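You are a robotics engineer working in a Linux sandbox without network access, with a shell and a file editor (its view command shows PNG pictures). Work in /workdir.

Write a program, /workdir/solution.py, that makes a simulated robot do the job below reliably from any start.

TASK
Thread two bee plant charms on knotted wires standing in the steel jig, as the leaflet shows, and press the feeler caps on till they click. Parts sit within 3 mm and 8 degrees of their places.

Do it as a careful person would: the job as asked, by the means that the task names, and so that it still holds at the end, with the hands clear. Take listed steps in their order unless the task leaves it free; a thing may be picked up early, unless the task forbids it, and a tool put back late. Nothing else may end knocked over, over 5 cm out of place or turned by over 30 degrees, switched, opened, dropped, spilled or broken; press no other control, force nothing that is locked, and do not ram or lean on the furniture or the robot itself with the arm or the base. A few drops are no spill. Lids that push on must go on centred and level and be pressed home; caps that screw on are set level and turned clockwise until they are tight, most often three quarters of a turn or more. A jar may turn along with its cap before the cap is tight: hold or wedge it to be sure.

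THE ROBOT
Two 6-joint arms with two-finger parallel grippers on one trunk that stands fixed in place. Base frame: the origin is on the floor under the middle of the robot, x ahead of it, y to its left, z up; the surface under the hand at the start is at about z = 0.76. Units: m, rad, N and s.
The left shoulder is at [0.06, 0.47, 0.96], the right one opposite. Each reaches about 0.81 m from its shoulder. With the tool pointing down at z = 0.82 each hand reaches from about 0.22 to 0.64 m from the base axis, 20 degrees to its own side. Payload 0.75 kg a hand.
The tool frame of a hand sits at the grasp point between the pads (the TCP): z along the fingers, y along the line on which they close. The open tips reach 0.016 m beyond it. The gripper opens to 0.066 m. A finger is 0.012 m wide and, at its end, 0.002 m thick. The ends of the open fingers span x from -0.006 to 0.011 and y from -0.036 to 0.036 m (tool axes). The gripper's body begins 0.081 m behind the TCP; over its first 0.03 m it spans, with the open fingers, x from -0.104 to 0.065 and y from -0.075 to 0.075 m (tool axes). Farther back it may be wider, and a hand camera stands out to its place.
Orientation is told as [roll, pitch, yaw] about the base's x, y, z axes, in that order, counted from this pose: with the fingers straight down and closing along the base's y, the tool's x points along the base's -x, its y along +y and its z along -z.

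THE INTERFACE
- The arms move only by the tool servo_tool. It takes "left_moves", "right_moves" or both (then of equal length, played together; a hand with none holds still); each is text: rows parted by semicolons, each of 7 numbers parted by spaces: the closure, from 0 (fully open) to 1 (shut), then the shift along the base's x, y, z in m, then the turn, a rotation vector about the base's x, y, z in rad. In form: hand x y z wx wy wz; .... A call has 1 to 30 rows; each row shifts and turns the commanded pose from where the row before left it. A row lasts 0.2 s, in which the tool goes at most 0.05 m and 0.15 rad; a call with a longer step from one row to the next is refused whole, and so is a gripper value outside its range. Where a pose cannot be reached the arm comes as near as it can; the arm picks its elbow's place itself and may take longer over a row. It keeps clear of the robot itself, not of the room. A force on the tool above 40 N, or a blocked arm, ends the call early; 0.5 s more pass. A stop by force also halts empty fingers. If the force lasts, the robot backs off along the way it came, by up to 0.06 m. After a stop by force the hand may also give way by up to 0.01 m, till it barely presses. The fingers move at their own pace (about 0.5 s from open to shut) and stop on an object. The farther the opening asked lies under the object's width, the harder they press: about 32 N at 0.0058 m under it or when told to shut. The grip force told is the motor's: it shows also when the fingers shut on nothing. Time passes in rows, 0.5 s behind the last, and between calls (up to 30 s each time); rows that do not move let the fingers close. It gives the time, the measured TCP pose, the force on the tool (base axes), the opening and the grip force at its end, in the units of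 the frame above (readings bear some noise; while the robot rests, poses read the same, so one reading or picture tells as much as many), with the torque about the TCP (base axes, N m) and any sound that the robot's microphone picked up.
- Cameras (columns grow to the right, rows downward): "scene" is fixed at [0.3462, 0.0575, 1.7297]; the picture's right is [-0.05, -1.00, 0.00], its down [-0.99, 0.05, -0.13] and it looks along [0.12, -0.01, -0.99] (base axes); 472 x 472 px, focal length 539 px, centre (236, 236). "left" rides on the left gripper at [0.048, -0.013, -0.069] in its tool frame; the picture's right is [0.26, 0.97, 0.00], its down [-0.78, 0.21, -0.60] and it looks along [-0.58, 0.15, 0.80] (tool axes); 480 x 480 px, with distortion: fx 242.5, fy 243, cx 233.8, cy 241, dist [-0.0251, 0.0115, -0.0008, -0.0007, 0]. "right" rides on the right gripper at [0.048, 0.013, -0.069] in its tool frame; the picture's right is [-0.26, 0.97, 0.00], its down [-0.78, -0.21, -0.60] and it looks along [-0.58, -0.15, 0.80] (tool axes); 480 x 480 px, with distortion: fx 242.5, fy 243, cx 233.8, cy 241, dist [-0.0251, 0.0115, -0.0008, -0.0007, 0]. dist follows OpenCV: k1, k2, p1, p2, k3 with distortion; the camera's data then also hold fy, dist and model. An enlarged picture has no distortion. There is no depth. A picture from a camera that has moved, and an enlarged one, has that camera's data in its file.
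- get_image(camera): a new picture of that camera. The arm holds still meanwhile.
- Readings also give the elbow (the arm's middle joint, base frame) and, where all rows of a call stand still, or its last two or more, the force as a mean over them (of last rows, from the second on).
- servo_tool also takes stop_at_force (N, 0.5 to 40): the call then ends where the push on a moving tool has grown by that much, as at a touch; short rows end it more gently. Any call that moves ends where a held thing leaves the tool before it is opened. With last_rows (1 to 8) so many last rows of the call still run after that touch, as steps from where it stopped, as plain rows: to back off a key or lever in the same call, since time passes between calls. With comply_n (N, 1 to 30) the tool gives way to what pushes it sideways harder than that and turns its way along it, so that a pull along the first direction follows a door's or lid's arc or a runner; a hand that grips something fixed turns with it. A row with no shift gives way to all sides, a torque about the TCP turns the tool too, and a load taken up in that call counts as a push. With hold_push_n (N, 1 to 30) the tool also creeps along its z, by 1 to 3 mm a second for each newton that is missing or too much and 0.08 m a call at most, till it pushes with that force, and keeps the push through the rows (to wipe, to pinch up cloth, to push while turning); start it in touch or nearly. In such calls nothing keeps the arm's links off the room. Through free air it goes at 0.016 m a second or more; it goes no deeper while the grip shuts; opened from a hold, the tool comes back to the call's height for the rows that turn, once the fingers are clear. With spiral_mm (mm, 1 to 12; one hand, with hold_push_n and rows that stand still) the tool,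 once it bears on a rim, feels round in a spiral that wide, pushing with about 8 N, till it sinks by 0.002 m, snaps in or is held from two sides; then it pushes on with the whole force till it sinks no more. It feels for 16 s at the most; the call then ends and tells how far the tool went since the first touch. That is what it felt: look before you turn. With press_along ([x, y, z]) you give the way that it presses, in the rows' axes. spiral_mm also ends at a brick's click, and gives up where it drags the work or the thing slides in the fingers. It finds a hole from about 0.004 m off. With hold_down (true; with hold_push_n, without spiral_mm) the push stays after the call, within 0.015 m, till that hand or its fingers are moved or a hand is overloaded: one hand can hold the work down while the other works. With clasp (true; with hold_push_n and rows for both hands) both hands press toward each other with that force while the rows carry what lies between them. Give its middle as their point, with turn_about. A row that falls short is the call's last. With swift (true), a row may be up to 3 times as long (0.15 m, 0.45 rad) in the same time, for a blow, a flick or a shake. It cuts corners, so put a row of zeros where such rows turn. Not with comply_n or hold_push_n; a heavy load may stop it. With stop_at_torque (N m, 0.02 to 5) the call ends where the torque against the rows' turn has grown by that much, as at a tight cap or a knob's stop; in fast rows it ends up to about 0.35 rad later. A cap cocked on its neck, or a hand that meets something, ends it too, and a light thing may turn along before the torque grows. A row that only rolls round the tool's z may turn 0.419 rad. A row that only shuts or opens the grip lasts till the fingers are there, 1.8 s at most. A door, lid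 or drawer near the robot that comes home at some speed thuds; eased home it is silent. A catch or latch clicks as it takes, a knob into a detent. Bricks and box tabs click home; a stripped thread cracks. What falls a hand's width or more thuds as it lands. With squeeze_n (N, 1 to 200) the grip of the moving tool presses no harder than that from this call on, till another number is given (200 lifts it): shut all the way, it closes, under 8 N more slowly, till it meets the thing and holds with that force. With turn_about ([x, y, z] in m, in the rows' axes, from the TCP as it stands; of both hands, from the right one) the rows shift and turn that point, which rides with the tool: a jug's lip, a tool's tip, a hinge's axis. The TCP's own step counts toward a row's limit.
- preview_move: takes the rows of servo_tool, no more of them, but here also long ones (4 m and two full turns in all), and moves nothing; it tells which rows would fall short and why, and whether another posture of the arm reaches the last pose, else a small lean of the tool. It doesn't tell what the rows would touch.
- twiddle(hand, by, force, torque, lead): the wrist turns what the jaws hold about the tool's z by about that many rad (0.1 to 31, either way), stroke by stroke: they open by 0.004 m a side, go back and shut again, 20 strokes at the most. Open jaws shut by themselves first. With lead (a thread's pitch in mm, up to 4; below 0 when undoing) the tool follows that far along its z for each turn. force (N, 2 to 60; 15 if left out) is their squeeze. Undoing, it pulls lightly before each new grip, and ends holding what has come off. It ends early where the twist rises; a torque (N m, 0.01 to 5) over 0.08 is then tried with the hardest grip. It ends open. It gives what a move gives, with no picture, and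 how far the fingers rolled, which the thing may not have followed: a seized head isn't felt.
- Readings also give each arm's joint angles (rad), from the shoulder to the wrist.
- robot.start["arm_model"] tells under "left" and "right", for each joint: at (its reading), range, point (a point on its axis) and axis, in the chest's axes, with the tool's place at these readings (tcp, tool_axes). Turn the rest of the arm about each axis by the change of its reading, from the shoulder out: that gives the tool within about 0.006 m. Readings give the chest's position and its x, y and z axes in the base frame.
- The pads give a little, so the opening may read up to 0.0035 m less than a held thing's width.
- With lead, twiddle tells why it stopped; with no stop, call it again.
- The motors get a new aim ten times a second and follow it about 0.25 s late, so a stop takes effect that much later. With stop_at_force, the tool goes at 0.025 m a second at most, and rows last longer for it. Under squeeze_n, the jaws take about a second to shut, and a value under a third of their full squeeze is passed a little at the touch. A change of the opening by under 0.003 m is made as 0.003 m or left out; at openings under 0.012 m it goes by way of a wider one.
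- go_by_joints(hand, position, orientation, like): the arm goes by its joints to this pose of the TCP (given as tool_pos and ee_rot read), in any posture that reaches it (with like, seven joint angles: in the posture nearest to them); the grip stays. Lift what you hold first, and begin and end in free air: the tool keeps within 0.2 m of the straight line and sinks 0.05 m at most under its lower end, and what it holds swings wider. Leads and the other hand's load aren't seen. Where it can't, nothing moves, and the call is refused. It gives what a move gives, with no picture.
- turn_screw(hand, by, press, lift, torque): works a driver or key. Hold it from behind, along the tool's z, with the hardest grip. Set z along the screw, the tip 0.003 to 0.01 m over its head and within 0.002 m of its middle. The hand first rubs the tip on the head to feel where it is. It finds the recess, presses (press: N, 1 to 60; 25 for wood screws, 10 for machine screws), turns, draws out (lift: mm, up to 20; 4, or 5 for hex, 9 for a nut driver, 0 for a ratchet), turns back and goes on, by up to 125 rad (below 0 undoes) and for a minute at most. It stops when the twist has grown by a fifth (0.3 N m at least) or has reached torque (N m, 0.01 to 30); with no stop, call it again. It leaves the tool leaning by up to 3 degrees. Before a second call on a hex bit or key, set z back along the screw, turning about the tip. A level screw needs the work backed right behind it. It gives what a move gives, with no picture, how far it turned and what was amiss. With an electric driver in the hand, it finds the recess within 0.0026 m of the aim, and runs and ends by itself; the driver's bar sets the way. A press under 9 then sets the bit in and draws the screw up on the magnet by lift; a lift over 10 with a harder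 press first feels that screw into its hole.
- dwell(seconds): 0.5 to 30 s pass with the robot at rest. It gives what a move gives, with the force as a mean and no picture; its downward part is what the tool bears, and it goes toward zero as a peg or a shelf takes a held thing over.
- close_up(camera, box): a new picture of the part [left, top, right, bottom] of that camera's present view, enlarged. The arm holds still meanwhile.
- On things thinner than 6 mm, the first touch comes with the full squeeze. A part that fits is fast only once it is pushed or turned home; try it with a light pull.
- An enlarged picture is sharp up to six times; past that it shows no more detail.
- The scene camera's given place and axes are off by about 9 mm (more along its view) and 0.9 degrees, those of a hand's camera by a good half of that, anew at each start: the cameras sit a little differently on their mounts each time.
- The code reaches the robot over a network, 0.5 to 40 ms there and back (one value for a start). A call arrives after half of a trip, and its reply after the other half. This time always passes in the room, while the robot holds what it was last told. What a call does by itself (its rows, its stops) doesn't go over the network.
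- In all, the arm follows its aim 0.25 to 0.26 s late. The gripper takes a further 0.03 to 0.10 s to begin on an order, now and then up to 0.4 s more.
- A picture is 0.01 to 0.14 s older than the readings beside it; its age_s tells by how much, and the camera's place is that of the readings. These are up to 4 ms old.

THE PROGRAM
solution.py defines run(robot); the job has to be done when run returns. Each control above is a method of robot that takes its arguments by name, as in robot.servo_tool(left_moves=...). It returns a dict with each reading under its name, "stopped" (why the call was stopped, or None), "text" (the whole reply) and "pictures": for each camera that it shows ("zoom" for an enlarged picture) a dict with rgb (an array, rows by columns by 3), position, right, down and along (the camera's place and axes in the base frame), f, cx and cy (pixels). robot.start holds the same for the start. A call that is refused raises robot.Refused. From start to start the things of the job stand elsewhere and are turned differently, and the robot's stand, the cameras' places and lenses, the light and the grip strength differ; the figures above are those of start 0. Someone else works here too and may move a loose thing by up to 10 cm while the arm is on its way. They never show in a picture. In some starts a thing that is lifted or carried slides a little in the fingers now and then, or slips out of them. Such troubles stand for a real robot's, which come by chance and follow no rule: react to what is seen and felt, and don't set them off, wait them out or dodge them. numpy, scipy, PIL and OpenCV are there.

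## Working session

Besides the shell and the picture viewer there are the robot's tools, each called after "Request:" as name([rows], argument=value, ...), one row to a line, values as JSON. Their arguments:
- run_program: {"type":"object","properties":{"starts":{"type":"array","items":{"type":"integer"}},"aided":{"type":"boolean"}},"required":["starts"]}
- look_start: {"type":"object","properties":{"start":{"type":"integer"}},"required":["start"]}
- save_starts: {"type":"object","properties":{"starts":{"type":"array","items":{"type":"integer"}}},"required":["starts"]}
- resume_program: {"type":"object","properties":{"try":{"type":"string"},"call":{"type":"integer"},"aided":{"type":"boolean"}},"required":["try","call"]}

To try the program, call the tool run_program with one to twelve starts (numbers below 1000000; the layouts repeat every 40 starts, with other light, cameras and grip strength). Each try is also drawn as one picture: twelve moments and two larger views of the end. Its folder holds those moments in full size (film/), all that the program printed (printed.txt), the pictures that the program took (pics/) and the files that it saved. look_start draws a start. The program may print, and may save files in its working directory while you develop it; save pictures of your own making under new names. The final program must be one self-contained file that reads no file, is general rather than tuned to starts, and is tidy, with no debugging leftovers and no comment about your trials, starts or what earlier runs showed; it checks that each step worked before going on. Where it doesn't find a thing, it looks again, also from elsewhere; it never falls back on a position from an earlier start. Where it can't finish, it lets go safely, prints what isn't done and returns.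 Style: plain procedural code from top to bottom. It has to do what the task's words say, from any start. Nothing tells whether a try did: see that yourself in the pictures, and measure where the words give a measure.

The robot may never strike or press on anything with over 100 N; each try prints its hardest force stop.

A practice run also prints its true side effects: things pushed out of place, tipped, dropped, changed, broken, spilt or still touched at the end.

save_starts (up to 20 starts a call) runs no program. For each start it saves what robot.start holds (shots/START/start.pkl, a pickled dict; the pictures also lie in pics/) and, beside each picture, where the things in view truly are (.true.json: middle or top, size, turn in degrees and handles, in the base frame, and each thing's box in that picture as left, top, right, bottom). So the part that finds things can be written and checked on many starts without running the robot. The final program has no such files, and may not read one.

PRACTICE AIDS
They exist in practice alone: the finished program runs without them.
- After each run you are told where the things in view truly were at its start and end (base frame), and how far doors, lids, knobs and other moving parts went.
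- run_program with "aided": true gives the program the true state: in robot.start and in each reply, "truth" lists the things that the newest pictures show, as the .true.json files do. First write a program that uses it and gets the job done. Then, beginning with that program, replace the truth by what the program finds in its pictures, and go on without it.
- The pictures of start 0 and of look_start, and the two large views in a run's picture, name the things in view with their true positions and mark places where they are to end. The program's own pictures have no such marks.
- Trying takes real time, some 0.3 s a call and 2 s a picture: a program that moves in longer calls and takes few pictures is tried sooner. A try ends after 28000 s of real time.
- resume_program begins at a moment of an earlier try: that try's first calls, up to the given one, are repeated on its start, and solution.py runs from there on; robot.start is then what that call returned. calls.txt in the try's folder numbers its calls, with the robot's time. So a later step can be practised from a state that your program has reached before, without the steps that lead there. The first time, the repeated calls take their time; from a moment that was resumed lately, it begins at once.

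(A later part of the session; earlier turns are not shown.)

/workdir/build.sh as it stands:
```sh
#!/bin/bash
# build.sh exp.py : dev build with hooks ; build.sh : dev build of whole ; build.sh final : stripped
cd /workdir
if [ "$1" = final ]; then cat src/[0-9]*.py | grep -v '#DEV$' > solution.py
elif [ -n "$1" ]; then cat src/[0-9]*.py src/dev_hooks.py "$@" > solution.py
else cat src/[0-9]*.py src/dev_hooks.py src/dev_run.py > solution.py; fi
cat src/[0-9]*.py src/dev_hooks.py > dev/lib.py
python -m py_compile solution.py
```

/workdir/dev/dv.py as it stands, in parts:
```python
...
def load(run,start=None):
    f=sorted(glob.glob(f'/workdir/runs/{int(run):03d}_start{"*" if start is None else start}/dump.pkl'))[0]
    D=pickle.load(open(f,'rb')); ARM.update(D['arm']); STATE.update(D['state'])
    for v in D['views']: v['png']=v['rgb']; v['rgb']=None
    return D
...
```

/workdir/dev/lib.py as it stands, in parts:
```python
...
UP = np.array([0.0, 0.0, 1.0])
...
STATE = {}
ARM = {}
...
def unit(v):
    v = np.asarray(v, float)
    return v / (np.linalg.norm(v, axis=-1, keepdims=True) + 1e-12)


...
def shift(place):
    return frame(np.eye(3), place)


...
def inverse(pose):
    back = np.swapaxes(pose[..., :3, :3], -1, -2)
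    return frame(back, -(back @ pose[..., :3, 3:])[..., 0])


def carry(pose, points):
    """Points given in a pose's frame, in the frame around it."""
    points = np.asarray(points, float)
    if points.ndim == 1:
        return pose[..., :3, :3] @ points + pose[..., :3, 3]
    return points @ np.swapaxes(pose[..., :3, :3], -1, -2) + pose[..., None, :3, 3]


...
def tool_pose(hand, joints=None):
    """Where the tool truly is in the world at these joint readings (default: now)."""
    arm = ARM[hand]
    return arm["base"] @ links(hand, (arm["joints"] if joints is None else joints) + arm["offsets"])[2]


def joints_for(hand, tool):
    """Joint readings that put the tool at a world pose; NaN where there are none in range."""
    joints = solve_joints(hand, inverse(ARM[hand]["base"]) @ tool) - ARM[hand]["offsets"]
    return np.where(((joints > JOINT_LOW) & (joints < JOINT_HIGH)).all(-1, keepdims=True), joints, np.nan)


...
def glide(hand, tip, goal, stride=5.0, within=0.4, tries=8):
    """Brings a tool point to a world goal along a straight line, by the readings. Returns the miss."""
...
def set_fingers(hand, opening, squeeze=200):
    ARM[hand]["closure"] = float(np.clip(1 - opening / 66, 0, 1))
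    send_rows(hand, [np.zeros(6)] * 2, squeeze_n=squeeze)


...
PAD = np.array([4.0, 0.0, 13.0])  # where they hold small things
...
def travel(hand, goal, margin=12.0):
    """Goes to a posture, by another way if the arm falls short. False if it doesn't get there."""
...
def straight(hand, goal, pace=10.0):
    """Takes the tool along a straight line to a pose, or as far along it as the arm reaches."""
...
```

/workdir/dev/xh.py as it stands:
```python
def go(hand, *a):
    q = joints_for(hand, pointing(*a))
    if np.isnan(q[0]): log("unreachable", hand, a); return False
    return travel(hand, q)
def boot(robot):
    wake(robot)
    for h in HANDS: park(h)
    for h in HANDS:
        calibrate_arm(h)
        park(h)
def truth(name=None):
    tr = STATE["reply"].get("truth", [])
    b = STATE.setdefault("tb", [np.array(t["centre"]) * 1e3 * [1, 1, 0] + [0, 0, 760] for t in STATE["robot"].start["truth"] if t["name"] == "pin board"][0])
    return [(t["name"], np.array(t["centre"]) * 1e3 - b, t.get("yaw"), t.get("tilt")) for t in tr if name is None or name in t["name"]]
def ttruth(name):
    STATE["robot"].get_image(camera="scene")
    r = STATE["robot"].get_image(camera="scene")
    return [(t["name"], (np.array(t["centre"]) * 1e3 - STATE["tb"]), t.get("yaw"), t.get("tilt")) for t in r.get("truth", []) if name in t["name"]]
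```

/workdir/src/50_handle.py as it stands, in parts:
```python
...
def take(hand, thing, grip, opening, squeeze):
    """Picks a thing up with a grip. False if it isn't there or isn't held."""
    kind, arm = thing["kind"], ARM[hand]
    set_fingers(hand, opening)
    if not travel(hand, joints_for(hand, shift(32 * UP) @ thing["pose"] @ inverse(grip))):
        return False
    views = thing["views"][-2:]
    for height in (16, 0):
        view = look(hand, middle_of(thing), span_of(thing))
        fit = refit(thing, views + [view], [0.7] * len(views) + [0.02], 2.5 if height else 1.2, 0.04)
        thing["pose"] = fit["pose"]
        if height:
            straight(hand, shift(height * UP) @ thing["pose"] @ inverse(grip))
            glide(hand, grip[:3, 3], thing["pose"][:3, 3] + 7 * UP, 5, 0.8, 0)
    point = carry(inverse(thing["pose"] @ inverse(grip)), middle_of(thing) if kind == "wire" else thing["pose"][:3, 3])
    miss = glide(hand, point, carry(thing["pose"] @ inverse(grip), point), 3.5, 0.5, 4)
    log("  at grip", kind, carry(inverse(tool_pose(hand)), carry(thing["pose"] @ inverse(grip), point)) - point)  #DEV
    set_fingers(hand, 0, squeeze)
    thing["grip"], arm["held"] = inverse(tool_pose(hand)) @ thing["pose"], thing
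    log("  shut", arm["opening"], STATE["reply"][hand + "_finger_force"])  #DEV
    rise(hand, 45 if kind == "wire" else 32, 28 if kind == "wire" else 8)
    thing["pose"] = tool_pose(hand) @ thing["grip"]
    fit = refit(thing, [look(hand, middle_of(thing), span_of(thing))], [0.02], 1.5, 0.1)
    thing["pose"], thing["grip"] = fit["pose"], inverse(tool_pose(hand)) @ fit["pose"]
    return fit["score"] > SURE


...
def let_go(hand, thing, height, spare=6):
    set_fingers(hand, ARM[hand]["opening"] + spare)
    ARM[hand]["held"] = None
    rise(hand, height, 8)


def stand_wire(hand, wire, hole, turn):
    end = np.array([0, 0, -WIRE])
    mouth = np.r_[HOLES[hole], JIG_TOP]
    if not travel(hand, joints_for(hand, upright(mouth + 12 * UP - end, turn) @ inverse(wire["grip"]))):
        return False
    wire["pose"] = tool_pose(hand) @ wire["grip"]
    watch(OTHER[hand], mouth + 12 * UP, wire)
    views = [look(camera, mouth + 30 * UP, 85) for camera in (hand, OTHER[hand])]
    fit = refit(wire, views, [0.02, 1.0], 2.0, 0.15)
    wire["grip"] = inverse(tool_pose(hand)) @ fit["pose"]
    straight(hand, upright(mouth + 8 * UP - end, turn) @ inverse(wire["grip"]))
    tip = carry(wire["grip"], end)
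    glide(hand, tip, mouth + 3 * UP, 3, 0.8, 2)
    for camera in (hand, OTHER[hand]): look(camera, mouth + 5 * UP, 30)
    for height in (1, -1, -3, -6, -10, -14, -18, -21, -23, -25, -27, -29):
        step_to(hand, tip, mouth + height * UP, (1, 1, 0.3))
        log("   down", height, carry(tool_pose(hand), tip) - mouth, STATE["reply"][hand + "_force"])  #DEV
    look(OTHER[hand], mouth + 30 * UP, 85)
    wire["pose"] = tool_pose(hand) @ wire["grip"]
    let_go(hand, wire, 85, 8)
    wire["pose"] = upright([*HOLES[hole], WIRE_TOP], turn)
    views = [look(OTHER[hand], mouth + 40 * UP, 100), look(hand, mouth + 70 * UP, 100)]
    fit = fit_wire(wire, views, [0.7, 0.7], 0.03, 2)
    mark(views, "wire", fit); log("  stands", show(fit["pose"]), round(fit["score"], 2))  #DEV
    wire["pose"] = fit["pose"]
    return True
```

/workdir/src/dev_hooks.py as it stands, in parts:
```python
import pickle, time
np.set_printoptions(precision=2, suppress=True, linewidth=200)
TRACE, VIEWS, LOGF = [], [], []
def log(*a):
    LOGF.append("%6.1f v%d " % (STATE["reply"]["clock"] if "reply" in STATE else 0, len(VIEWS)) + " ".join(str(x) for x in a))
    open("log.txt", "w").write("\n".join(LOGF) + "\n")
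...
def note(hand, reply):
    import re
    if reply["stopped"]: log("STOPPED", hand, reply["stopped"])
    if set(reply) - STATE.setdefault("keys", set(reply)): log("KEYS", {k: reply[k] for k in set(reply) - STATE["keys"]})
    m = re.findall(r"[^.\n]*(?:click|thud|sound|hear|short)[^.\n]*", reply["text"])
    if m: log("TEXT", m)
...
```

```bash
cd /workdir; python - <<'E'
import re
p='src/50_handle.py'; s=open(p).read()
s=s.replace('''    if not travel(hand, joints_for(hand, shift(32 * UP) @ thing["pose"] @ inverse(grip))):
        return False
''','''    away = UP if kind != "wire" else unit((thing["pose"] @ inverse(grip))[:3, 2] * [-1, -1, -0.5])
    if not travel(hand, joints_for(hand, shift(32 * away) @ thing["pose"] @ inverse(grip))):
        return False
''')
s=s.replace('''straight(hand, shift(height * UP) @ thing["pose"] @ inverse(grip))
            glide(hand, grip[:3, 3], thing["pose"][:3, 3] + 7 * UP, 5, 0.8, 0)''','''straight(hand, shift(height * away) @ thing["pose"] @ inverse(grip))
            glide(hand, PAD, carry(thing["pose"] @ inverse(grip), PAD) + 7 * away, 5, 0.8, 0)''')
s=s.replace('''    let_go(hand, wire, 85, 8)
''','''    set_fingers(hand, ARM[hand]["opening"] + 10)
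    ARM[hand]["held"] = None
    straight(hand, shift(32 * unit(tool_pose(hand)[:3, 2] * [-1, -1, -0.5])) @ tool_pose(hand))
''')
open(p,'w').write(s)
p='src/dev_hooks.py'; s=open(p).read()
s=s.replace('''    if set(reply) - STATE.setdefault("keys", set(reply)): log("KEYS", {k: reply[k] for k in set(reply) - STATE["keys"]})''','''    new = set(reply) - STATE.setdefault("keys", set(reply)); STATE["keys"] |= new
    if new: log("KEYS", {k: reply[k] for k in new})''')
s=s.replace('np.set_printoptions(precision=2, suppress=True, linewidth=200)','np.set_printoptions(precision=2, suppress=True, linewidth=200, legacy="1.25")')
open(p,'w').write(s)
E
./build.sh dev/xh.py dev/x5.py
```

```text
(no output)
```

Request:
run_program(starts=[2], aided=true)

```text
start 2: the program ran to its end; ended at 496 s after 307 calls; force stops 1, the hardest at 40 N; side effects: none; picture: runs/019_start2/film.png
truly, at the start (base frame, m): knotted twin wire middle [0.548, 0.046, 0.832], turned -90.0 degrees; tail bead middle [0.445, 0.055, 0.78], turned -90.0 degrees; striped body bead middle [0.589, -0.18, 0.771], turned 64.0 degrees; collar bead middle [0.445, 0.105, 0.779], turned -90.0 degrees; eyelet with wings middle [0.363, -0.071, 0.769], turned 65.0 degrees; eyed head bead middle [0.35, -0.021, 0.766], turned 126.0 degrees; knotted twin wire middle [0.548, -0.146, 0.832], turned -90.0 degrees; tail bead middle [0.445, -0.155, 0.78], turned -90.0 degrees; striped body bead middle [0.385, 0.134, 0.771], turned 68.0 degrees; collar bead middle [0.445, -0.205, 0.779], turned -90.0 degrees; eyelet with wings middle [0.398, -0.064, 0.764], turned -100.0 degrees; eyed head bead middle [0.392, 0.026, 0.766], turned 145.0 degrees; feeler cap middle [0.378, -0.169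, 0.764], turned -67.0 degrees; feeler cap middle [0.372, 0.075, 0.764], turned 50.0 degrees; threading jig middle [0.505, -0.05, 0.784], turned -90.0 degrees; pin board middle [0.495, -0.05, 0.777], turned -90.0 degrees
truly, at the end (base frame, m): knotted twin wire middle [0.492, -0.016, 0.834], turned 166.0 degrees; tail bead middle [0.492, -0.016, 0.833], turned -127.0 degrees; striped body bead middle [0.589, -0.18, 0.771], turned 64.0 degrees; collar bead middle [0.653, 0.035, 0.764], turned -116.0 degrees; eyelet with wings middle [0.363, -0.071, 0.769], turned 65.0 degrees; eyed head bead middle [0.35, -0.021, 0.766], turned 126.0 degrees; knotted twin wire middle [0.548, -0.146, 0.832], turned -90.0 degrees; tail bead middle [0.445, -0.155, 0.78], turned -90.0 degrees; striped body bead middle [0.486, -0.039, 0.805], turned -51.0 degrees; collar bead middle [0.445, -0.205, 0.779], turned -90.0 degrees; eyelet with wings middle [0.399, -0.065, 0.764], turned -95.0 degrees; eyed head bead middle [0.392, 0.026, 0.766], turned 145.0 degrees; feeler cap middle [0.378, -0.169, 0.764], turned -67.0 degrees; feeler cap middle [0.372, 0.075, 0.764], turned 50.0 degrees; threading jig middle [0.496, -0.05, 0.784], turned -82.0 degrees; pin board middle [0.495, -0.05, 0.777], turned -90.0 degrees
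truly, parts that move: vise jaw slides from 0 (shut) to 30 (open) mm: 10 at the start, 10 to 10 on the way, 10 at the end; vise crank turns from 0 (shut) to 2690 (open) degrees: 900 at the start, 900 to 900 on the way, 900 at the end
```

```bash
cd /workdir; sed -n '5,200p' runs/019_start2/log.txt | cut -c1-230; cd dev; python dv.py 19 2 "range(16,40)" 0.85 320
```

```text
  88.3 v16 calibrated right 8 [1.2 1.1 0.6 0.7 0.6 2.5 1.4 1.2] [ 17.   3.   8. -41.  25. -79.] [ 5.78 -0.2  -2.11  0.82  2.52 -9.83]
  91.9 v16 ===== wire 0
 100.8 v18 inspect wire [ 52.21  96.61 133.39] yaw 0.0 tilt 1.5 0.77
 100.8 v18 [(0.0, 'left', 31, 14.4, -1.4660765716752373, 0.0, 0.0, 499, 1800), (0.3901904115119227, 'right', 414, 14.4, -0.41887902047863906, 0.37393061184156196, 0.016259799670360744, 155, 2040)] 2.61191469
 100.8 v18 tool z [ 0.81 -0.01 -0.59] x [-0.59 -0.01 -0.81] width 5.4
 105.0 v18 KEYS {'right_mean force': [1.65, 0.31, 0.11], 'left_mean force': [-3.5, 1.63, 1.28]}
 112.2 v19   refit wire [ 52.28  96.68 133.26] yaw 0.0 tilt 1.4 [ 0.1  -0.03 -0.    0.06  0.06 -0.13] 0.78 178
 115.7 v20   refit wire [ 52.5   96.59 133.58] yaw 0.0 tilt 1.4 [ 0.08  0.   -0.    0.22 -0.09  0.32] 0.78 170
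 119.1 v20   at grip wire [ 0.03 -0.02 -0.1 ]
 120.9 v20   shut 4.3 10.4
 132.7 v21   refit wire [ 53.67  98.82 178.25] yaw 0.1 tilt 1.9 [-0.71 -0.31 -0.    1.44  1.25  0.19] 0.82 47
 132.7 v21 took True
 147.4 v23   refit wire [ 12.3   38.29 172.36] yaw -83.7 tilt 0.6 [-0.52 -0.05 -0.   -0.51  2.1  -0.6 ] 0.77 97
 154.3 v25    down 1 [-0.07  0.23  3.24] [0.8, -0.3, 0.5]
 155.8 v25    down -1 [-0.28 -0.21 -1.63] [-0.8, 0.0, 0.7]
 156.7 v25    down -3 [-0.34  0.16 -3.08] [-2.6, 1.0, 1.3]
 157.9 v25    down -6 [-0.78  0.08 -7.75] [-0.9, 1.4, 2.7]
 158.8 v25    down -10 [-0.56 -0.34 -9.49] [1.3, 0.5, 0.4]
 159.7 v25    down -14 [  0.45  -0.23 -13.55] [-5.3, 2.5, 1.3]
 160.7 v25    down -18 [ -0.27  -0.3  -18.6 ] [-3.7, 2.9, 1.1]
 161.6 v25    down -21 [ -0.13  -0.34 -18.59] [0.4, -0.6, 0.9]
 162.7 v25    down -23 [  0.01  -0.45 -21.87] [-3.6, 3.3, 2.8]
 163.8 v25    down -25 [ -0.01  -0.39 -21.85] [1.3, -1.4, 1.0]
 165.4 v25    down -27 [  1.49  -2.65 -22.15] [-1.0, 1.1, 6.2]
 166.5 v25    down -29 [  1.64  -2.42 -24.01] [1.4, -0.5, 8.7]
 169.6 v28   stands [ 11.66  37.75 133.19] yaw -84.0 tilt 2.0 0.74
 171.4 v28 ===== tail 0
 187.3 v30 inspect tail [-49.49 104.91  20.38] yaw -9.3 tilt 0.5 0.81
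 187.3 v30 [(0.0, 'left', 31, 21.0, -1.4660765716752373, 0.0, 0.0, 954, 1800), (0.13991148031173717, 'right', 415, 21.0, -0.4188790204786392, 0.13991148031173717, 0.0, 178, 1920)] 6.265123255999999
 187.3 v30 tool z [ 0.78 -0.12 -0.61] x [-0.6   0.11 -0.79] width 12
 205.0 v31   refit tail [-49.74 105.43  19.8 ] yaw -11.9 tilt 0.5 [-0.33  0.46 -2.64 -0.25  0.51 -0.58] 0.78 132
 208.3 v32   refit tail [-49.65 105.32  19.95] yaw -12.0 tilt 1.2 [ 0.94 -0.05 -0.04  0.09 -0.11  0.15] 0.79 131
 215.2 v32   at grip tail [-0.62 -0.03 -0.06]
 216.9 v32   shut 11.2 9.2
 221.8 v33   refit tail [-49.78 104.97  51.52] yaw -12.3 tilt 1.2 [-0.33 -0.05 -0.13 -0.02 -0.43  0.48] 0.85 37
 221.8 v33 took True
 235.1 v35   refit tail [ 13.11  37.97 152.83] yaw -91.6 tilt 3.3 [-0.62  3.48 -7.5   0.02 -0.19 -0.06] 0.77 45
 235.1 v35   wire [  8.51  36.99 133.19] yaw -84.0 tilt 1.7 0.83 43 offset [ 0.04 -0.2 ]
 240.9 v37   refit tail [  8.69  37.34 144.32] yaw -89.4 tilt 0.8 [ 0.19  0.13 -5.32  0.06 -0.12 -0.03] 0.74 36
 240.9 v37   wire [  8.81  37.12 133.2 ] yaw -84.0 tilt 1.5 0.84 56 offset [-0.18  0.03]
 242.8 v37    down 3 [-0.55 -0.5   3.97] [1.1, 0.2, 1.1]
 243.7 v37    down 2 [ 0.49 -0.91  3.43] [-4.4, 2.6, -0.1]
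 244.8 v37    down 1 [-0.07  0.22  2.06] [-0.3, 0.6, -0.7]
 245.8 v37    down 0 [-0.12  0.15  2.06] [1.4, -0.9, 0.3]
 246.7 v37    down -1.5 [-0.15 -0.02  2.27] [2.3, -1.6, 0.3]
 248.0 v37    down -3 [ 1.16 -0.02 -1.58] [-2.1, 1.0, 1.2]
 249.4 v37    down -5 [ 0.57  0.02 -6.42] [0.5, 0.1, 0.9]
 249.4 v39   refit tail [  9.71  38.35 130.98] yaw -88.3 tilt 9.1 [ 9.8  -2.51  1.2   0.42  1.08 -0.8 ] 0.73 35
 249.4 v39   wire [  9.15  37.21 133.2 ] yaw -84.0 tilt 1.5 0.85 52 offset [0.1  0.17]
 249.4 v39   in [-1.95  1.01 -7.11]
 266.8 v39   seated [12.79 37.31 75.37] yaw -81.5 tilt 4.1 [2.8, 7.6, 17.5]
 277.1 v41 ===== body 0
 277.1 v41 no way for right [-14.99  28.5 ]
 292.3 v43 inspect body [-110.31  183.9    11.62] yaw 109.1 tilt 0.6 0.73
 292.3 v43 [(0.0, 'left', 2527, 23.14, 2.0943951023931953, 0.0, 0.0, 1242, 2160), (0.6580639442741073, 'right', 4829, 23.14, 1.0471975511965976, 0.5177249419571208, 0.14033900231698646, 91, 2160)] 5.8072533080000035
 304.4 v43 tool z [-0.07 -0.79 -0.6 ] x [ 0.05  0.6  -0.8 ] width 14.14
 313.4 v44   refit body [-109.89  184.08   11.55] yaw 106.5 tilt 0.1 [ 0.31 -0.48 -2.57  0.42  0.18 -0.07] 0.76 231
 318.0 v45   refit body [-109.99  183.91   11.55] yaw 106.8 tilt 0.1 [ 0.   -0.08  0.29 -0.1  -0.17  0.  ] 0.76 226
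 325.2 v45   at grip body [ 1.12 -0.11  1.2 ]
 326.8 v45   shut 13.299999999999999 7.3
 332.9 v46   refit body [-112.92  184.91   43.06] yaw 106.2 tilt 1.6 [-0.54 -1.72 -0.3  -0.31  0.11  0.63] 0.83 66
 332.9 v46 took True
 345.4 v48   refit body [  7.08  37.74 153.86] yaw 119.6 tilt 0.5 [ 0.19 -0.51 -0.23  0.14 -0.23 -0.07] 0.86 95
 345.4 v48   wire [ 12.35  37.92 133.14] yaw -84.0 tilt 2.0 0.63 30 offset [ 0.63 -0.62]
 353.7 v50   refit body [ 12.11  36.23 148.6 ] yaw 119.8 tilt 0.3 [-0.31 -0.02 -0.17 -0.04  0.1   0.06] 0.87 111
 353.7 v50   wire [ 13.6   38.22 133.07] yaw -84.0 tilt 2.4 0.59 29 offset [ 0.65 -0.65]
 356.6 v50    down 3 [-1.5   1.07  3.07] [0.9, 0.2, -0.4]
 357.9 v50    down 2 [ 0.85 -0.33  2.07] [-3.8, 2.2, 1.6]
 359.4 v50    down 1 [-1.14  0.67  0.16] [1.1, -1.1, -0.6]
 361.2 v50    down 0 [ 2.19 -0.38 -0.69] [-1.2, 2.2, 0.5]
 363.0 v50    down -1.5 [ 0.12  1.39 -1.09] [0.2, 0.1, -0.6]
 363.9 v50    down -3 [-0.64 -1.15 -0.51] [3.8, -2.0, -0.7]
 365.9 v50    down -5 [-0.03  2.03 -7.29] [-2.8, 1.3, 0.5]
 365.9 v52   refit body [ 13.52  40.24 136.77] yaw 111.8 tilt 0.2 [ 0.11  0.09 -7.57  0.01 -0.   -0.01] 0.83 95
 365.9 v52   wire [ 15.81  38.91 132.96] yaw -84.0 tilt 3.5 0.57 24 offset [ 0.44 -0.92]
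 365.9 v52   in [-1.73 -1.69 -7.26]
 389.6 v52   seated [10.09 34.07 91.46] yaw 112.1 tilt 0.2 [-4.1, 3.1, 0.2]
 399.8 v54 ===== collar 0
 418.8 v56 inspect collar [-50.09 154.82  20.  ] yaw 0.9 tilt 2.0 0.85
 418.8 v56 [(0.24215427138206383, 'left', 4064, 22.5, 1.884955592153876, 0.0, 0.24215427138206383, 1173, 2400), (0.7878430381021452, 'right', 416, 22.5, -0.4188790204786391, 0.5456887667200814, 0.24215427138206383, 129, 2640)] 5.3
 418.8 v56 tool z [-0.26 -0.84 -0.47] x [ 0.14  0.45 -0.88] width 13.5
 433.7 v57   refit collar [-50.03 154.85  20.16] yaw 1.0 tilt 2.0 [-0.06  0.05  0.12  0.05  0.03  0.17] 0.84 99
 437.2 v58   refit collar [-50.1  154.78  19.72] yaw -0.2 tilt 0.9 [ 0.99 -0.8  -1.27 -0.07 -0.07 -0.45] 0.81 91
 444.4 v58   at grip collar [ 0.22 -0.14  0.62]
 446.1 v58   shut 12.1 8.5
 450.8 v59   refit collar [-53.06 155.6   51.36] yaw 8.8 tilt 3.2 [-2.37 -0.96  9.07 -0.36 -0.13  0.35] 0.82 24
 450.8 v59 took True
 467.8 v61   refit collar [ 14.38  38.66 149.6 ] yaw 112.4 tilt 0.7 [-0.61 -0.48  4.38  0.66  0.37 -0.08] 0.83 33
 467.8 v61   wire [ 15.38  42.23 132.84] yaw -83.9 tilt 4.3 0.21 -9 offset [ 0.3  -0.45]
 471.9 v63   refit collar [ 15.15  42.12 141.35] yaw 110.9 tilt 1.6 [-0.42 -0.78  3.    0.04  0.04 -0.  ] 0.83 34
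 471.9 v63   wire [ 14.39  41.26 132.8 ] yaw -83.9 tilt 3.7 0.26 -4 offset [ 0.27 -0.42]
 473.6 v63    down 3 [ 0.37 -0.47  4.97] [0.4, -0.3, 1.1]
 474.6 v63    down 2 [ 0.37 -0.35  4.69] [-2.3, 3.0, 0.8]
 475.5 v63    down 1 [ 0.34 -0.16  1.05] [-1.5, 2.7, 0.8]
 476.4 v63    down 0 [ 0.28 -0.18  0.93] [-0.1, 0.7, -0.4]
 477.4 v63    down -1.5 [-0.36  0.03 -0.27] [0.3, 0.0, -0.6]
 478.3 v63    down -3 [-0.34  0.01 -0.09] [0.3, 0.2, -0.5]
 479.6 v63    down -5 [ 1.12 -0.55 -2.84] [-2.8, 4.0, 2.0]
 479.6 v65   refit collar [ 15.35  40.91 133.87] yaw 98.3 tilt 5.2 [ -3.87   0.02 -12.72  -0.06   0.13   0.01] 0.81 32
 479.6 v65   wire [ 15.98  40.19 132.77] yaw -84.0 tilt 4.0 0.27 -3 offset [ 0.52 -0.32]
 479.6 v65   in [-0.51 -0.37 -2.79]
 488.5 v65 STOPPED left stopped in row 6 (left hand): the force on the tool passed its limit at 40 N (the readings are from after the stop); the commanded pose is now the measured one
 488.5 v65 KEYS {'stopped in row 6 (left hand)': 'the force on the tool passed its limit at 40 N (the readings are from after the stop); the commanded pose is now the measured one', 'stops so far': '1, the hardest at 40 N'}
 488.5 v65   seated [ 20.94  38.93 135.16] yaw 100.2 tilt 14.0 [-1.7, 0.6, 0.2]
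```

View /workdir/dev/m.png

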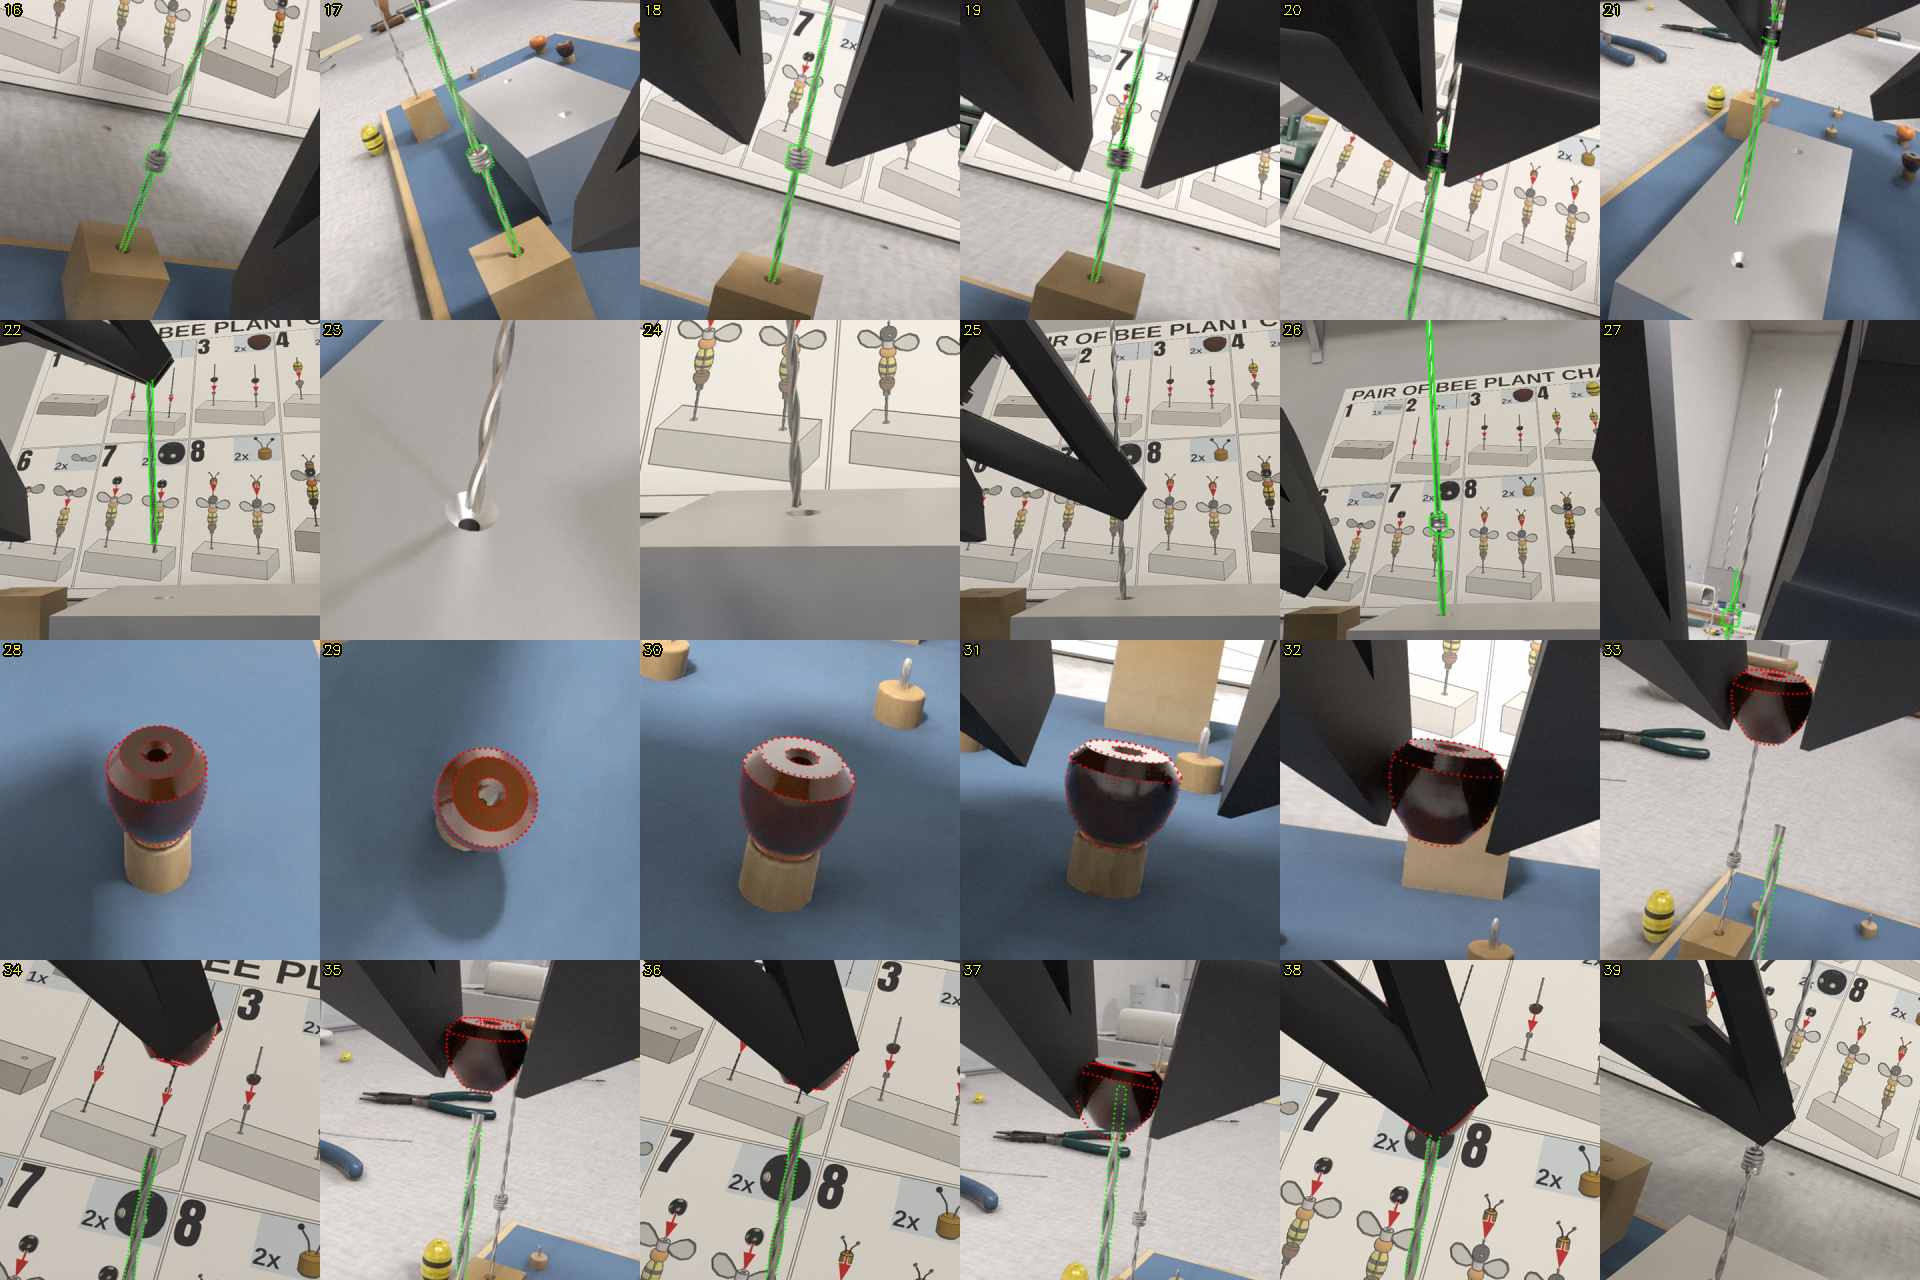

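```bash
cd /workdir/dev; python dv.py 19 2 "[39,40]+list(range(44,54))+list(range(59,67))" 0.85 384
```

```text
(no output)
```

View /workdir/dev/m.png

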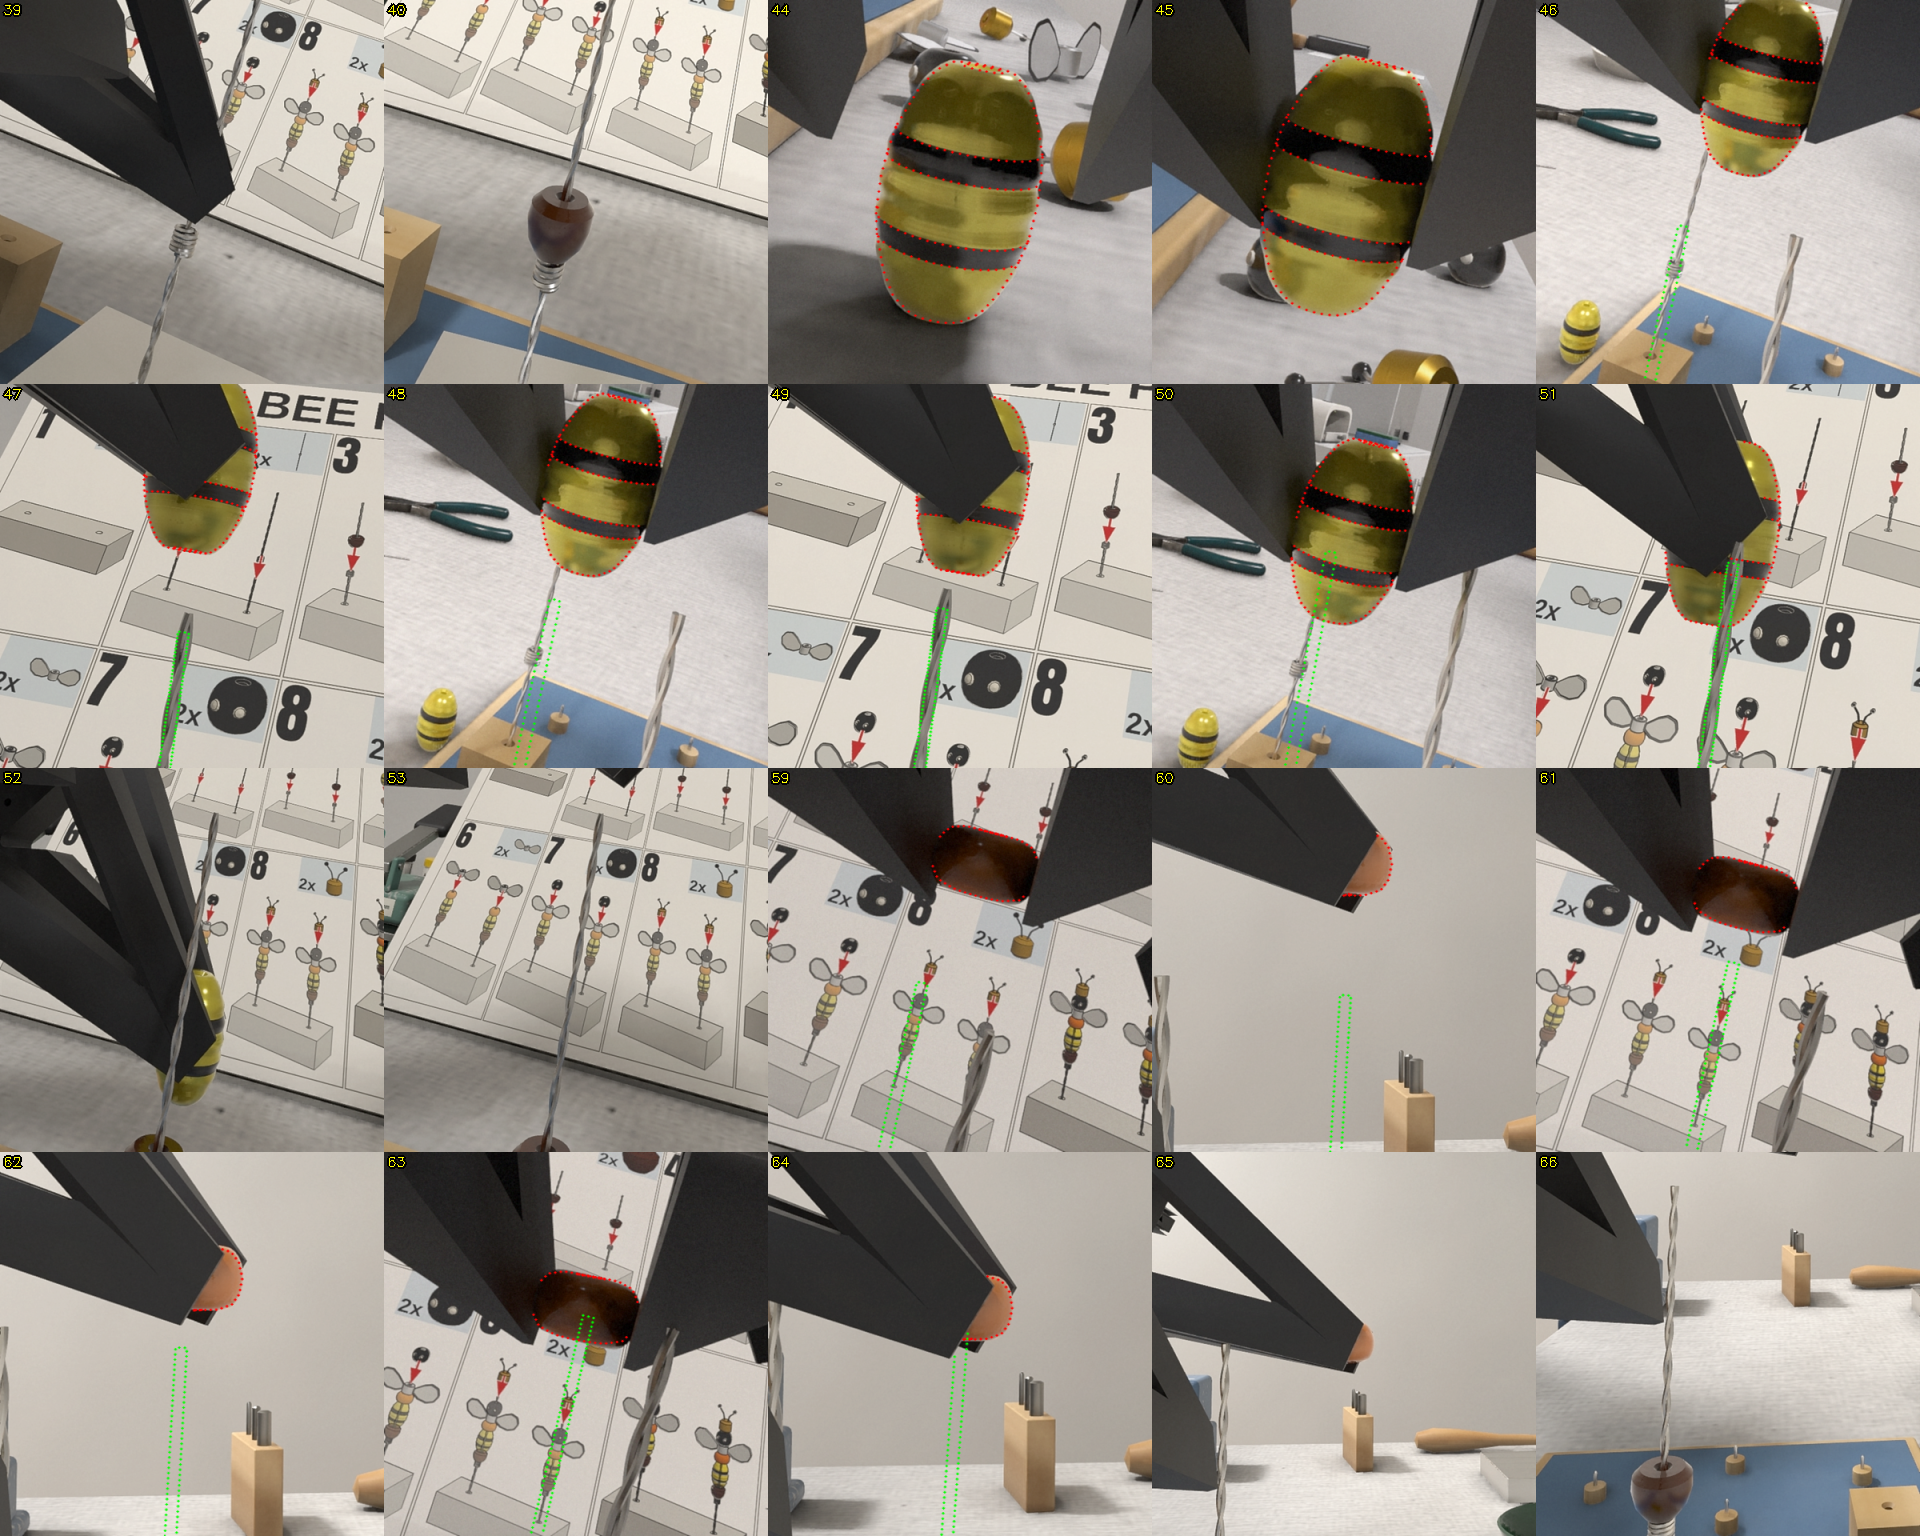

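```bash
cd /workdir/dev; cat > d1.py <<'E'
from dv import *
import sys
D=load(sys.argv[1],sys.argv[2]); t0,t1=map(float,sys.argv[3:5]); prev={}
for h,tw,aim,q,t,st,F,op,ff in D['trace']:
    if t0<=t<=t1 and h in prev:
        a0,q0=prev[h]
        print('%.1f'%t,h[0],'cmd',tw[3:].round(1),'daim',((aim-a0)*1e3).round(0),'dq',((q-q0)*1e3).round(0),'pad',carry(tool_pose(h,q),PAD).round(1),'F',np.array(F).round(0),op)
    prev[h]=(aim,q)
print('q',q0)
E
python d1.py 19 2 238 276; python d1.py 19 2 346 378
```

```text
238.1 l cmd [  2.5   3.9 -11.6] daim [ -9.  13.  20.  45. -14. -57.] dq [ -5.  -1.  16.  39. -13. -51.] pad [  7.9  37.4 145.7] F [ 3. -3. -1.] 11.2
239.1 l cmd [-2.2 -3.2 -2.5] daim [ 8.  4.  1.  3. -9. -1.] dq [ 1.  0.  1.  4. -8. -2.] pad [  8.8  37.  145.8] F [ 3. -2.  1.] 11.2
240.0 l cmd [1.1 1.7 2.7] daim [-4. -5. -1. -7.  6.  6.] dq [ 0. -0.  0. -1.  0.  2.] pad [  8.7  37.1 145.6] F [ 2.  0. -2.] 11.2
240.9 l cmd [-1.  -1.  -1.2] daim [ 3.  1.  2.  3. -4. -3.] dq [-0. -0.  0. -0.  0. -0.] pad [  8.7  37.2 145.6] F [ 2. -1. -1.] 11.2
242.8 l cmd [ -0.3   0.2 -13.4] daim [  0.  17.  18.  51. -20. -57.] dq [  0.  -0.  17.  50. -17. -55.] pad [  8.2  36.6 143.5] F [1. 0. 1.] 11.2
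243.7 l cmd [ 2.9 -1.1  3.4] daim [ -2.   5. -23. -24.  12.  26.] dq [ -0.   5. -12. -19.   6.  20.] pad [  9.3  36.2 142.9] F [-4.  3. -0.] 11.2
244.8 l cmd [-2.1  0.2  5.9] daim [  2. -14.   5. -16.   4.  20.] dq [ -0.  -0.  -0. -17.   4.  22.] pad [  8.7  37.3 141.5] F [-0.  1. -1.] 11.2
245.8 l cmd [-0.2  0.8 -0.1] daim [-1. -2.  4.  4. -1. -4.] dq [ 0.  0. -0. -0.  0. -0.] pad [  8.7  37.2 141.5] F [ 1. -1.  0.] 11.2
246.7 l cmd [ 0.1 -0.  -0.3] daim [-0.  1. -0.  2. -0. -2.] dq [ 0. -0.  0.  2. -0. -3.] pad [  8.7  37.  141.8] F [ 2. -2.  0.] 11.2
248.0 l cmd [  5.1   0.6 -10.7] daim [ -8.  26. -10.  30.  -4. -38.] dq [ -4.  10.  -0.  29.   0. -38.] pad [  9.9  37.1 137.9] F [-2.  1.  1.] 10.9
249.4 l cmd [-3.3  2.2 -9.4] daim [  1.   2.  31.  50. -19. -55.] dq [  0.   3.  18.  48. -18. -53.] pad [  9.3  37.2 133.1] F [0. 0. 1.] 10.9
250.8 l cmd [ 0.5 -0.1 -4.7] daim [ -1.   9.   3.  19.  -5. -22.] dq [ -0.   8.   5.  23.  -5. -26.] pad [  9.1  37.1 128.2] F [0. 0. 2.] 10.9
251.8 l cmd [-0.1 -0.3 -3.2] daim [  1.   4.   3.  13.  -4. -14.] dq [  0.   4.   3.  10.  -4. -12.] pad [  9.1  37.1 125.6] F [0. 0. 1.] 10.9
252.7 l cmd [ 0.1 -0.2 -4.5] daim [  0.   8.   3.  18.  -5. -21.] dq [ -0.   8.   3.  19.  -5. -23.] pad [  9.1  37.  120.7] F [-0.  0.  2.] 10.9
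253.6 l cmd [ 0.2  0.  -3.7] daim [ -0.   8.   1.  13.  -3. -14.] dq [  0.  10.  -0.  11.  -3. -11.] pad [  9.1  36.8 115.5] F [-0.  0.  1.] 10.9
254.6 l cmd [-0.2 -0.5 -3.1] daim [  1.   6.   1.   9.  -4. -11.] dq [  0.   4.   1.   9.  -4. -11.] pad [  9.6  36.7 113.6] F [-0.  0.  1.] 10.9
255.5 l cmd [ 0.8  0.4 -3.9] daim [ -3.   6.   0.  15.  -1. -12.] dq [ -3.   6.   1.  16.  -1. -12.] pad [ 10.7  37.3 110.9] F [-0.  1.  3.] 10.9
256.6 l cmd [-3.1 -4.3 -4.4] daim [  5.   6.   0.  15. -12.  -5.] dq [  0.   6.  -0.  16. -12.  -5.] pad [ 12.8  37.1 108.8] F [-0.  2.  4.] 10.9
257.8 l cmd [-3.2 -1.7 -6.6] daim [  0.   4.   5.  36. -13. -25.] dq [  0.   4.   5.  37. -13. -25.] pad [ 14.1  36.6 106.9] F [2. 2. 6.] 10.9
258.9 l cmd [-4.5 -1.5 -8.7] daim [  1.   4.  18.  60. -16. -35.] dq [  1.   4.  18.  60. -16. -35.] pad [ 13.7  37.3 101.8] F [2. 2. 9.] 10.9
260.0 l cmd [-3.9 -2.3 -7.2] daim [  2.   8.   7.  44. -12. -29.] dq [  2.   8.   7.  43. -12. -29.] pad [13.8 36.7 97.3] F [ 2.  3. 10.] 10.9
261.1 l cmd [-4.1 -1.7 -6.9] daim [  1.   4.  10.  47. -12. -30.] dq [  1.   4.  10.  46. -12. -30.] pad [13.8 36.8 93.8] F [ 3.  4. 12.] 10.9
262.3 l cmd [-4.  -2.  -7.3] daim [  2.   5.   8.  49.  -9. -33.] dq [  2.   5.   8.  47.  -9. -33.] pad [13.6 36.4 90.4] F [ 4.  4. 13.] 10.9
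263.4 l cmd [-4.  -1.8 -7.9] daim [  2.   8.   8.  55. -10. -40.] dq [  2.   8.   8.  57. -10. -40.] pad [13.5 36.  85.8] F [ 4.  4. 15.] 10.9
264.5 l cmd [-3.8 -1.7 -7. ] daim [  2.   8.   5.  51.  -9. -34.] dq [  2.   8.   5.  49.  -9. -34.] pad [14.1 35.7 81.9] F [ 4.  7. 18.] 10.9
265.6 l cmd [-4.4 -1.4 -7.2] daim [  2.   5.   8.  57.  -7. -45.] dq [  2.   5.   8.  57.  -7. -45.] pad [13.9 35.3 79.1] F [ 4.  6. 18.] 10.9
266.8 l cmd [-0.8 -4.3  7.3] daim [  2. -18. -12. -49.  -5.  32.] dq [  2.  -2.  -0. -43.  -5.  26.] pad [12.6 36.2 77.6] F [ 3.  8. 18.] 10.9
267.9 l cmd [0. 0. 0.] daim [ 0.  0.  0. -5.  0.  0.] dq [  1.   0.  -1. -11.  -2.   4.] pad [12.5 36.2 77.2] F [ 4.  8. 15.] 17.0
269.1 l cmd [-1.4  1.7  7.7] daim [  1. -22.  16. -20.  -1.   6.] dq [  1.  -9.  13. -14.  -2.   2.] pad [ 9.7 38.  77. ] F [ 7.  5. 12.] 17.0
270.4 l cmd [ 5.5 -2.4 10. ] daim [  -3.   -3.  -25. -104.    7.   75.] dq [   1.   -2.  -17. -106.    3.   75.] pad [10.2 38.3 78.4] F [3. 7. 9.] 17.0
271.5 l cmd [ 2.2 -1.8  7.4] daim [ -0.  -1. -14. -65.   4.  47.] dq [  0.   0. -14. -65.   3.  47.] pad [11.3 38.1 79.8] F [3. 8. 6.] 17.0
272.7 l cmd [-1.6 -4.5  5.6] daim [  8.  -1. -13. -57.  -3.  42.] dq [  1.  -1. -14. -58.   0.  42.] pad [13.1 37.6 82.2] F [3. 8. 4.] 17.0
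275.8 l cmd [-0.7  2.6 68.7] daim [ 35. -95.  16. -86.  41. 176.] dq [ 42. -96.  17. -83.  38. 176.] pad [-13.3  18.8 130.9] F [ 6. -1. -3.] 17.0
q [ 0.71  0.76  1.39  1.24  0.36 -1.62]
347.6 l cmd [ 4.2  0.7 -3.7] daim [ -6.  17. -18.   3.   4. -10.] dq [ -4.  18. -20.   3.   4.  -7.] pad [ 10.9  38.  152. ] F [-2.  0.  2.] 13.0
348.7 l cmd [ 2.1 -0.  -2.3] daim [ -3.  11. -12.   0.   1.  -3.] dq [ -2.  11. -13.   0.   1.  -2.] pad [ 13.7  37.5 149.9] F [-1.  2.  1.] 13.0
351.9 l cmd [-0.8  0.4  5.2] daim [  0. -10.  -3. -11.   5.  22.] dq [ -1.   1.  -3. -14.   6.  21.] pad [ 13.7  38.8 148.6] F [ 1. -0. -0.] 13.0
353.7 l cmd [-2.7 -3.5  0.4] daim [ 9. -1. -2.  0. -8.  7.] dq [ 5.  1. -2.  1. -3.  4.] pad [ 12.2  36.2 149. ] F [ 0. -0. -0.] 13.0
356.6 l cmd [3.  4.5 0.5] daim [-11.  -2.   8.   5.  10. -11.] dq [-6. -0.  5.  4.  9. -9.] pad [ 12.2  39.2 147.5] F [ 1.  0. -0.] 13.0
357.9 l cmd [ 0.9 -2.7 -9.2] daim [  3.  20.  -5.  13. -13. -19.] dq [  0.   4.  -0.  12. -13. -19.] pad [ 14.4  37.9 146.5] F [-4.  2.  2.] 13.0
359.4 l cmd [-1.3  2.1  7.3] daim [ -2. -18.   8.  -9.   9.  16.] dq [ 0.  1. -0. -8.  9. 17.] pad [ 12.6  38.8 144.6] F [ 1. -1. -1.] 13.0
361.2 l cmd [ 1.3 -3.  -8.3] daim [  3.  23. -13.   3. -10.  -9.] dq [-0.  7. -9.  0. -9. -7.] pad [ 15.8  37.8 143.7] F [-1.  2.  0.] 13.0
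363.0 l cmd [-0.   2.7  9.8] daim [ -4. -18.  -3. -17.  16.  20.] dq [ -1.  -1.  -3. -14.  16.  18.] pad [ 13.8  39.5 143.3] F [ 0.  0. -1.] 13.0
363.9 l cmd [-3.3 -2.9 -1.3] daim [  9.  -3.   9.   4. -11.   1.] dq [ 5. -0.  1.  3. -8.  2.] pad [ 13.1  37.  143.9] F [ 4. -2. -1.] 13.0
365.9 l cmd [  3.    4.7 -15.1] daim [-12.  16.  25.  35. -14. -57.] dq [ -7.   1.  28.  36. -14. -58.] pad [ 13.6  40.3 137.1] F [-3.  1.  0.] 13.0
368.0 l cmd [ -0.4   0.9 -10. ] daim [ -1.  10.  20.  23. -16. -35.] dq [ -1.   3.  19.  22. -18. -35.] pad [ 13.9  41.3 130.9] F [-3.  2. -0.] 13.0
370.1 l cmd [-3.6 -3.7 -2.1] daim [10.  2.  6.  9. -9. -4.] dq [ 6.  5.  2. 11. -7. -3.] pad [ 11.5  38.  128.5] F [-0.  0.  1.] 13.0
372.8 l cmd [5.4 1.8 1.1] daim [-10.  12. -28. -12.  16.  11.] dq [ -5.  11. -20. -12.  11.   8.] pad [ 15.2  39.2 127.7] F [-1.  1.  1.] 13.0
374.5 l cmd [-5.5 -2.5 -1.6] daim [ 10.  -9.  25.  11. -16. -10.] dq [  5.   1.  19.   7. -13.  -5.] pad [ 11.5  38.8 120.9] F [ 0. -1.  0.] 13.0
375.7 l cmd [ 3.1 -1.2 -5.1] daim [ -2.  20. -23.  -6.   1.   7.] dq [  0.   9. -16.  -4.   1.   5.] pad [ 13.8  37.2 120.9] F [-4.  2.  1.] 13.0
377.0 l cmd [-1.5  3.3 -9.8] daim [ -3.   2.  31.  32. -13. -45.] dq [ -0.   1.  23.  33. -11. -47.] pad [ 11.4  37.5 115.4] F [1. 0. 1.] 13.0
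q [ 0.63  0.8   1.14  1.01  0.77 -1.4 ]
```

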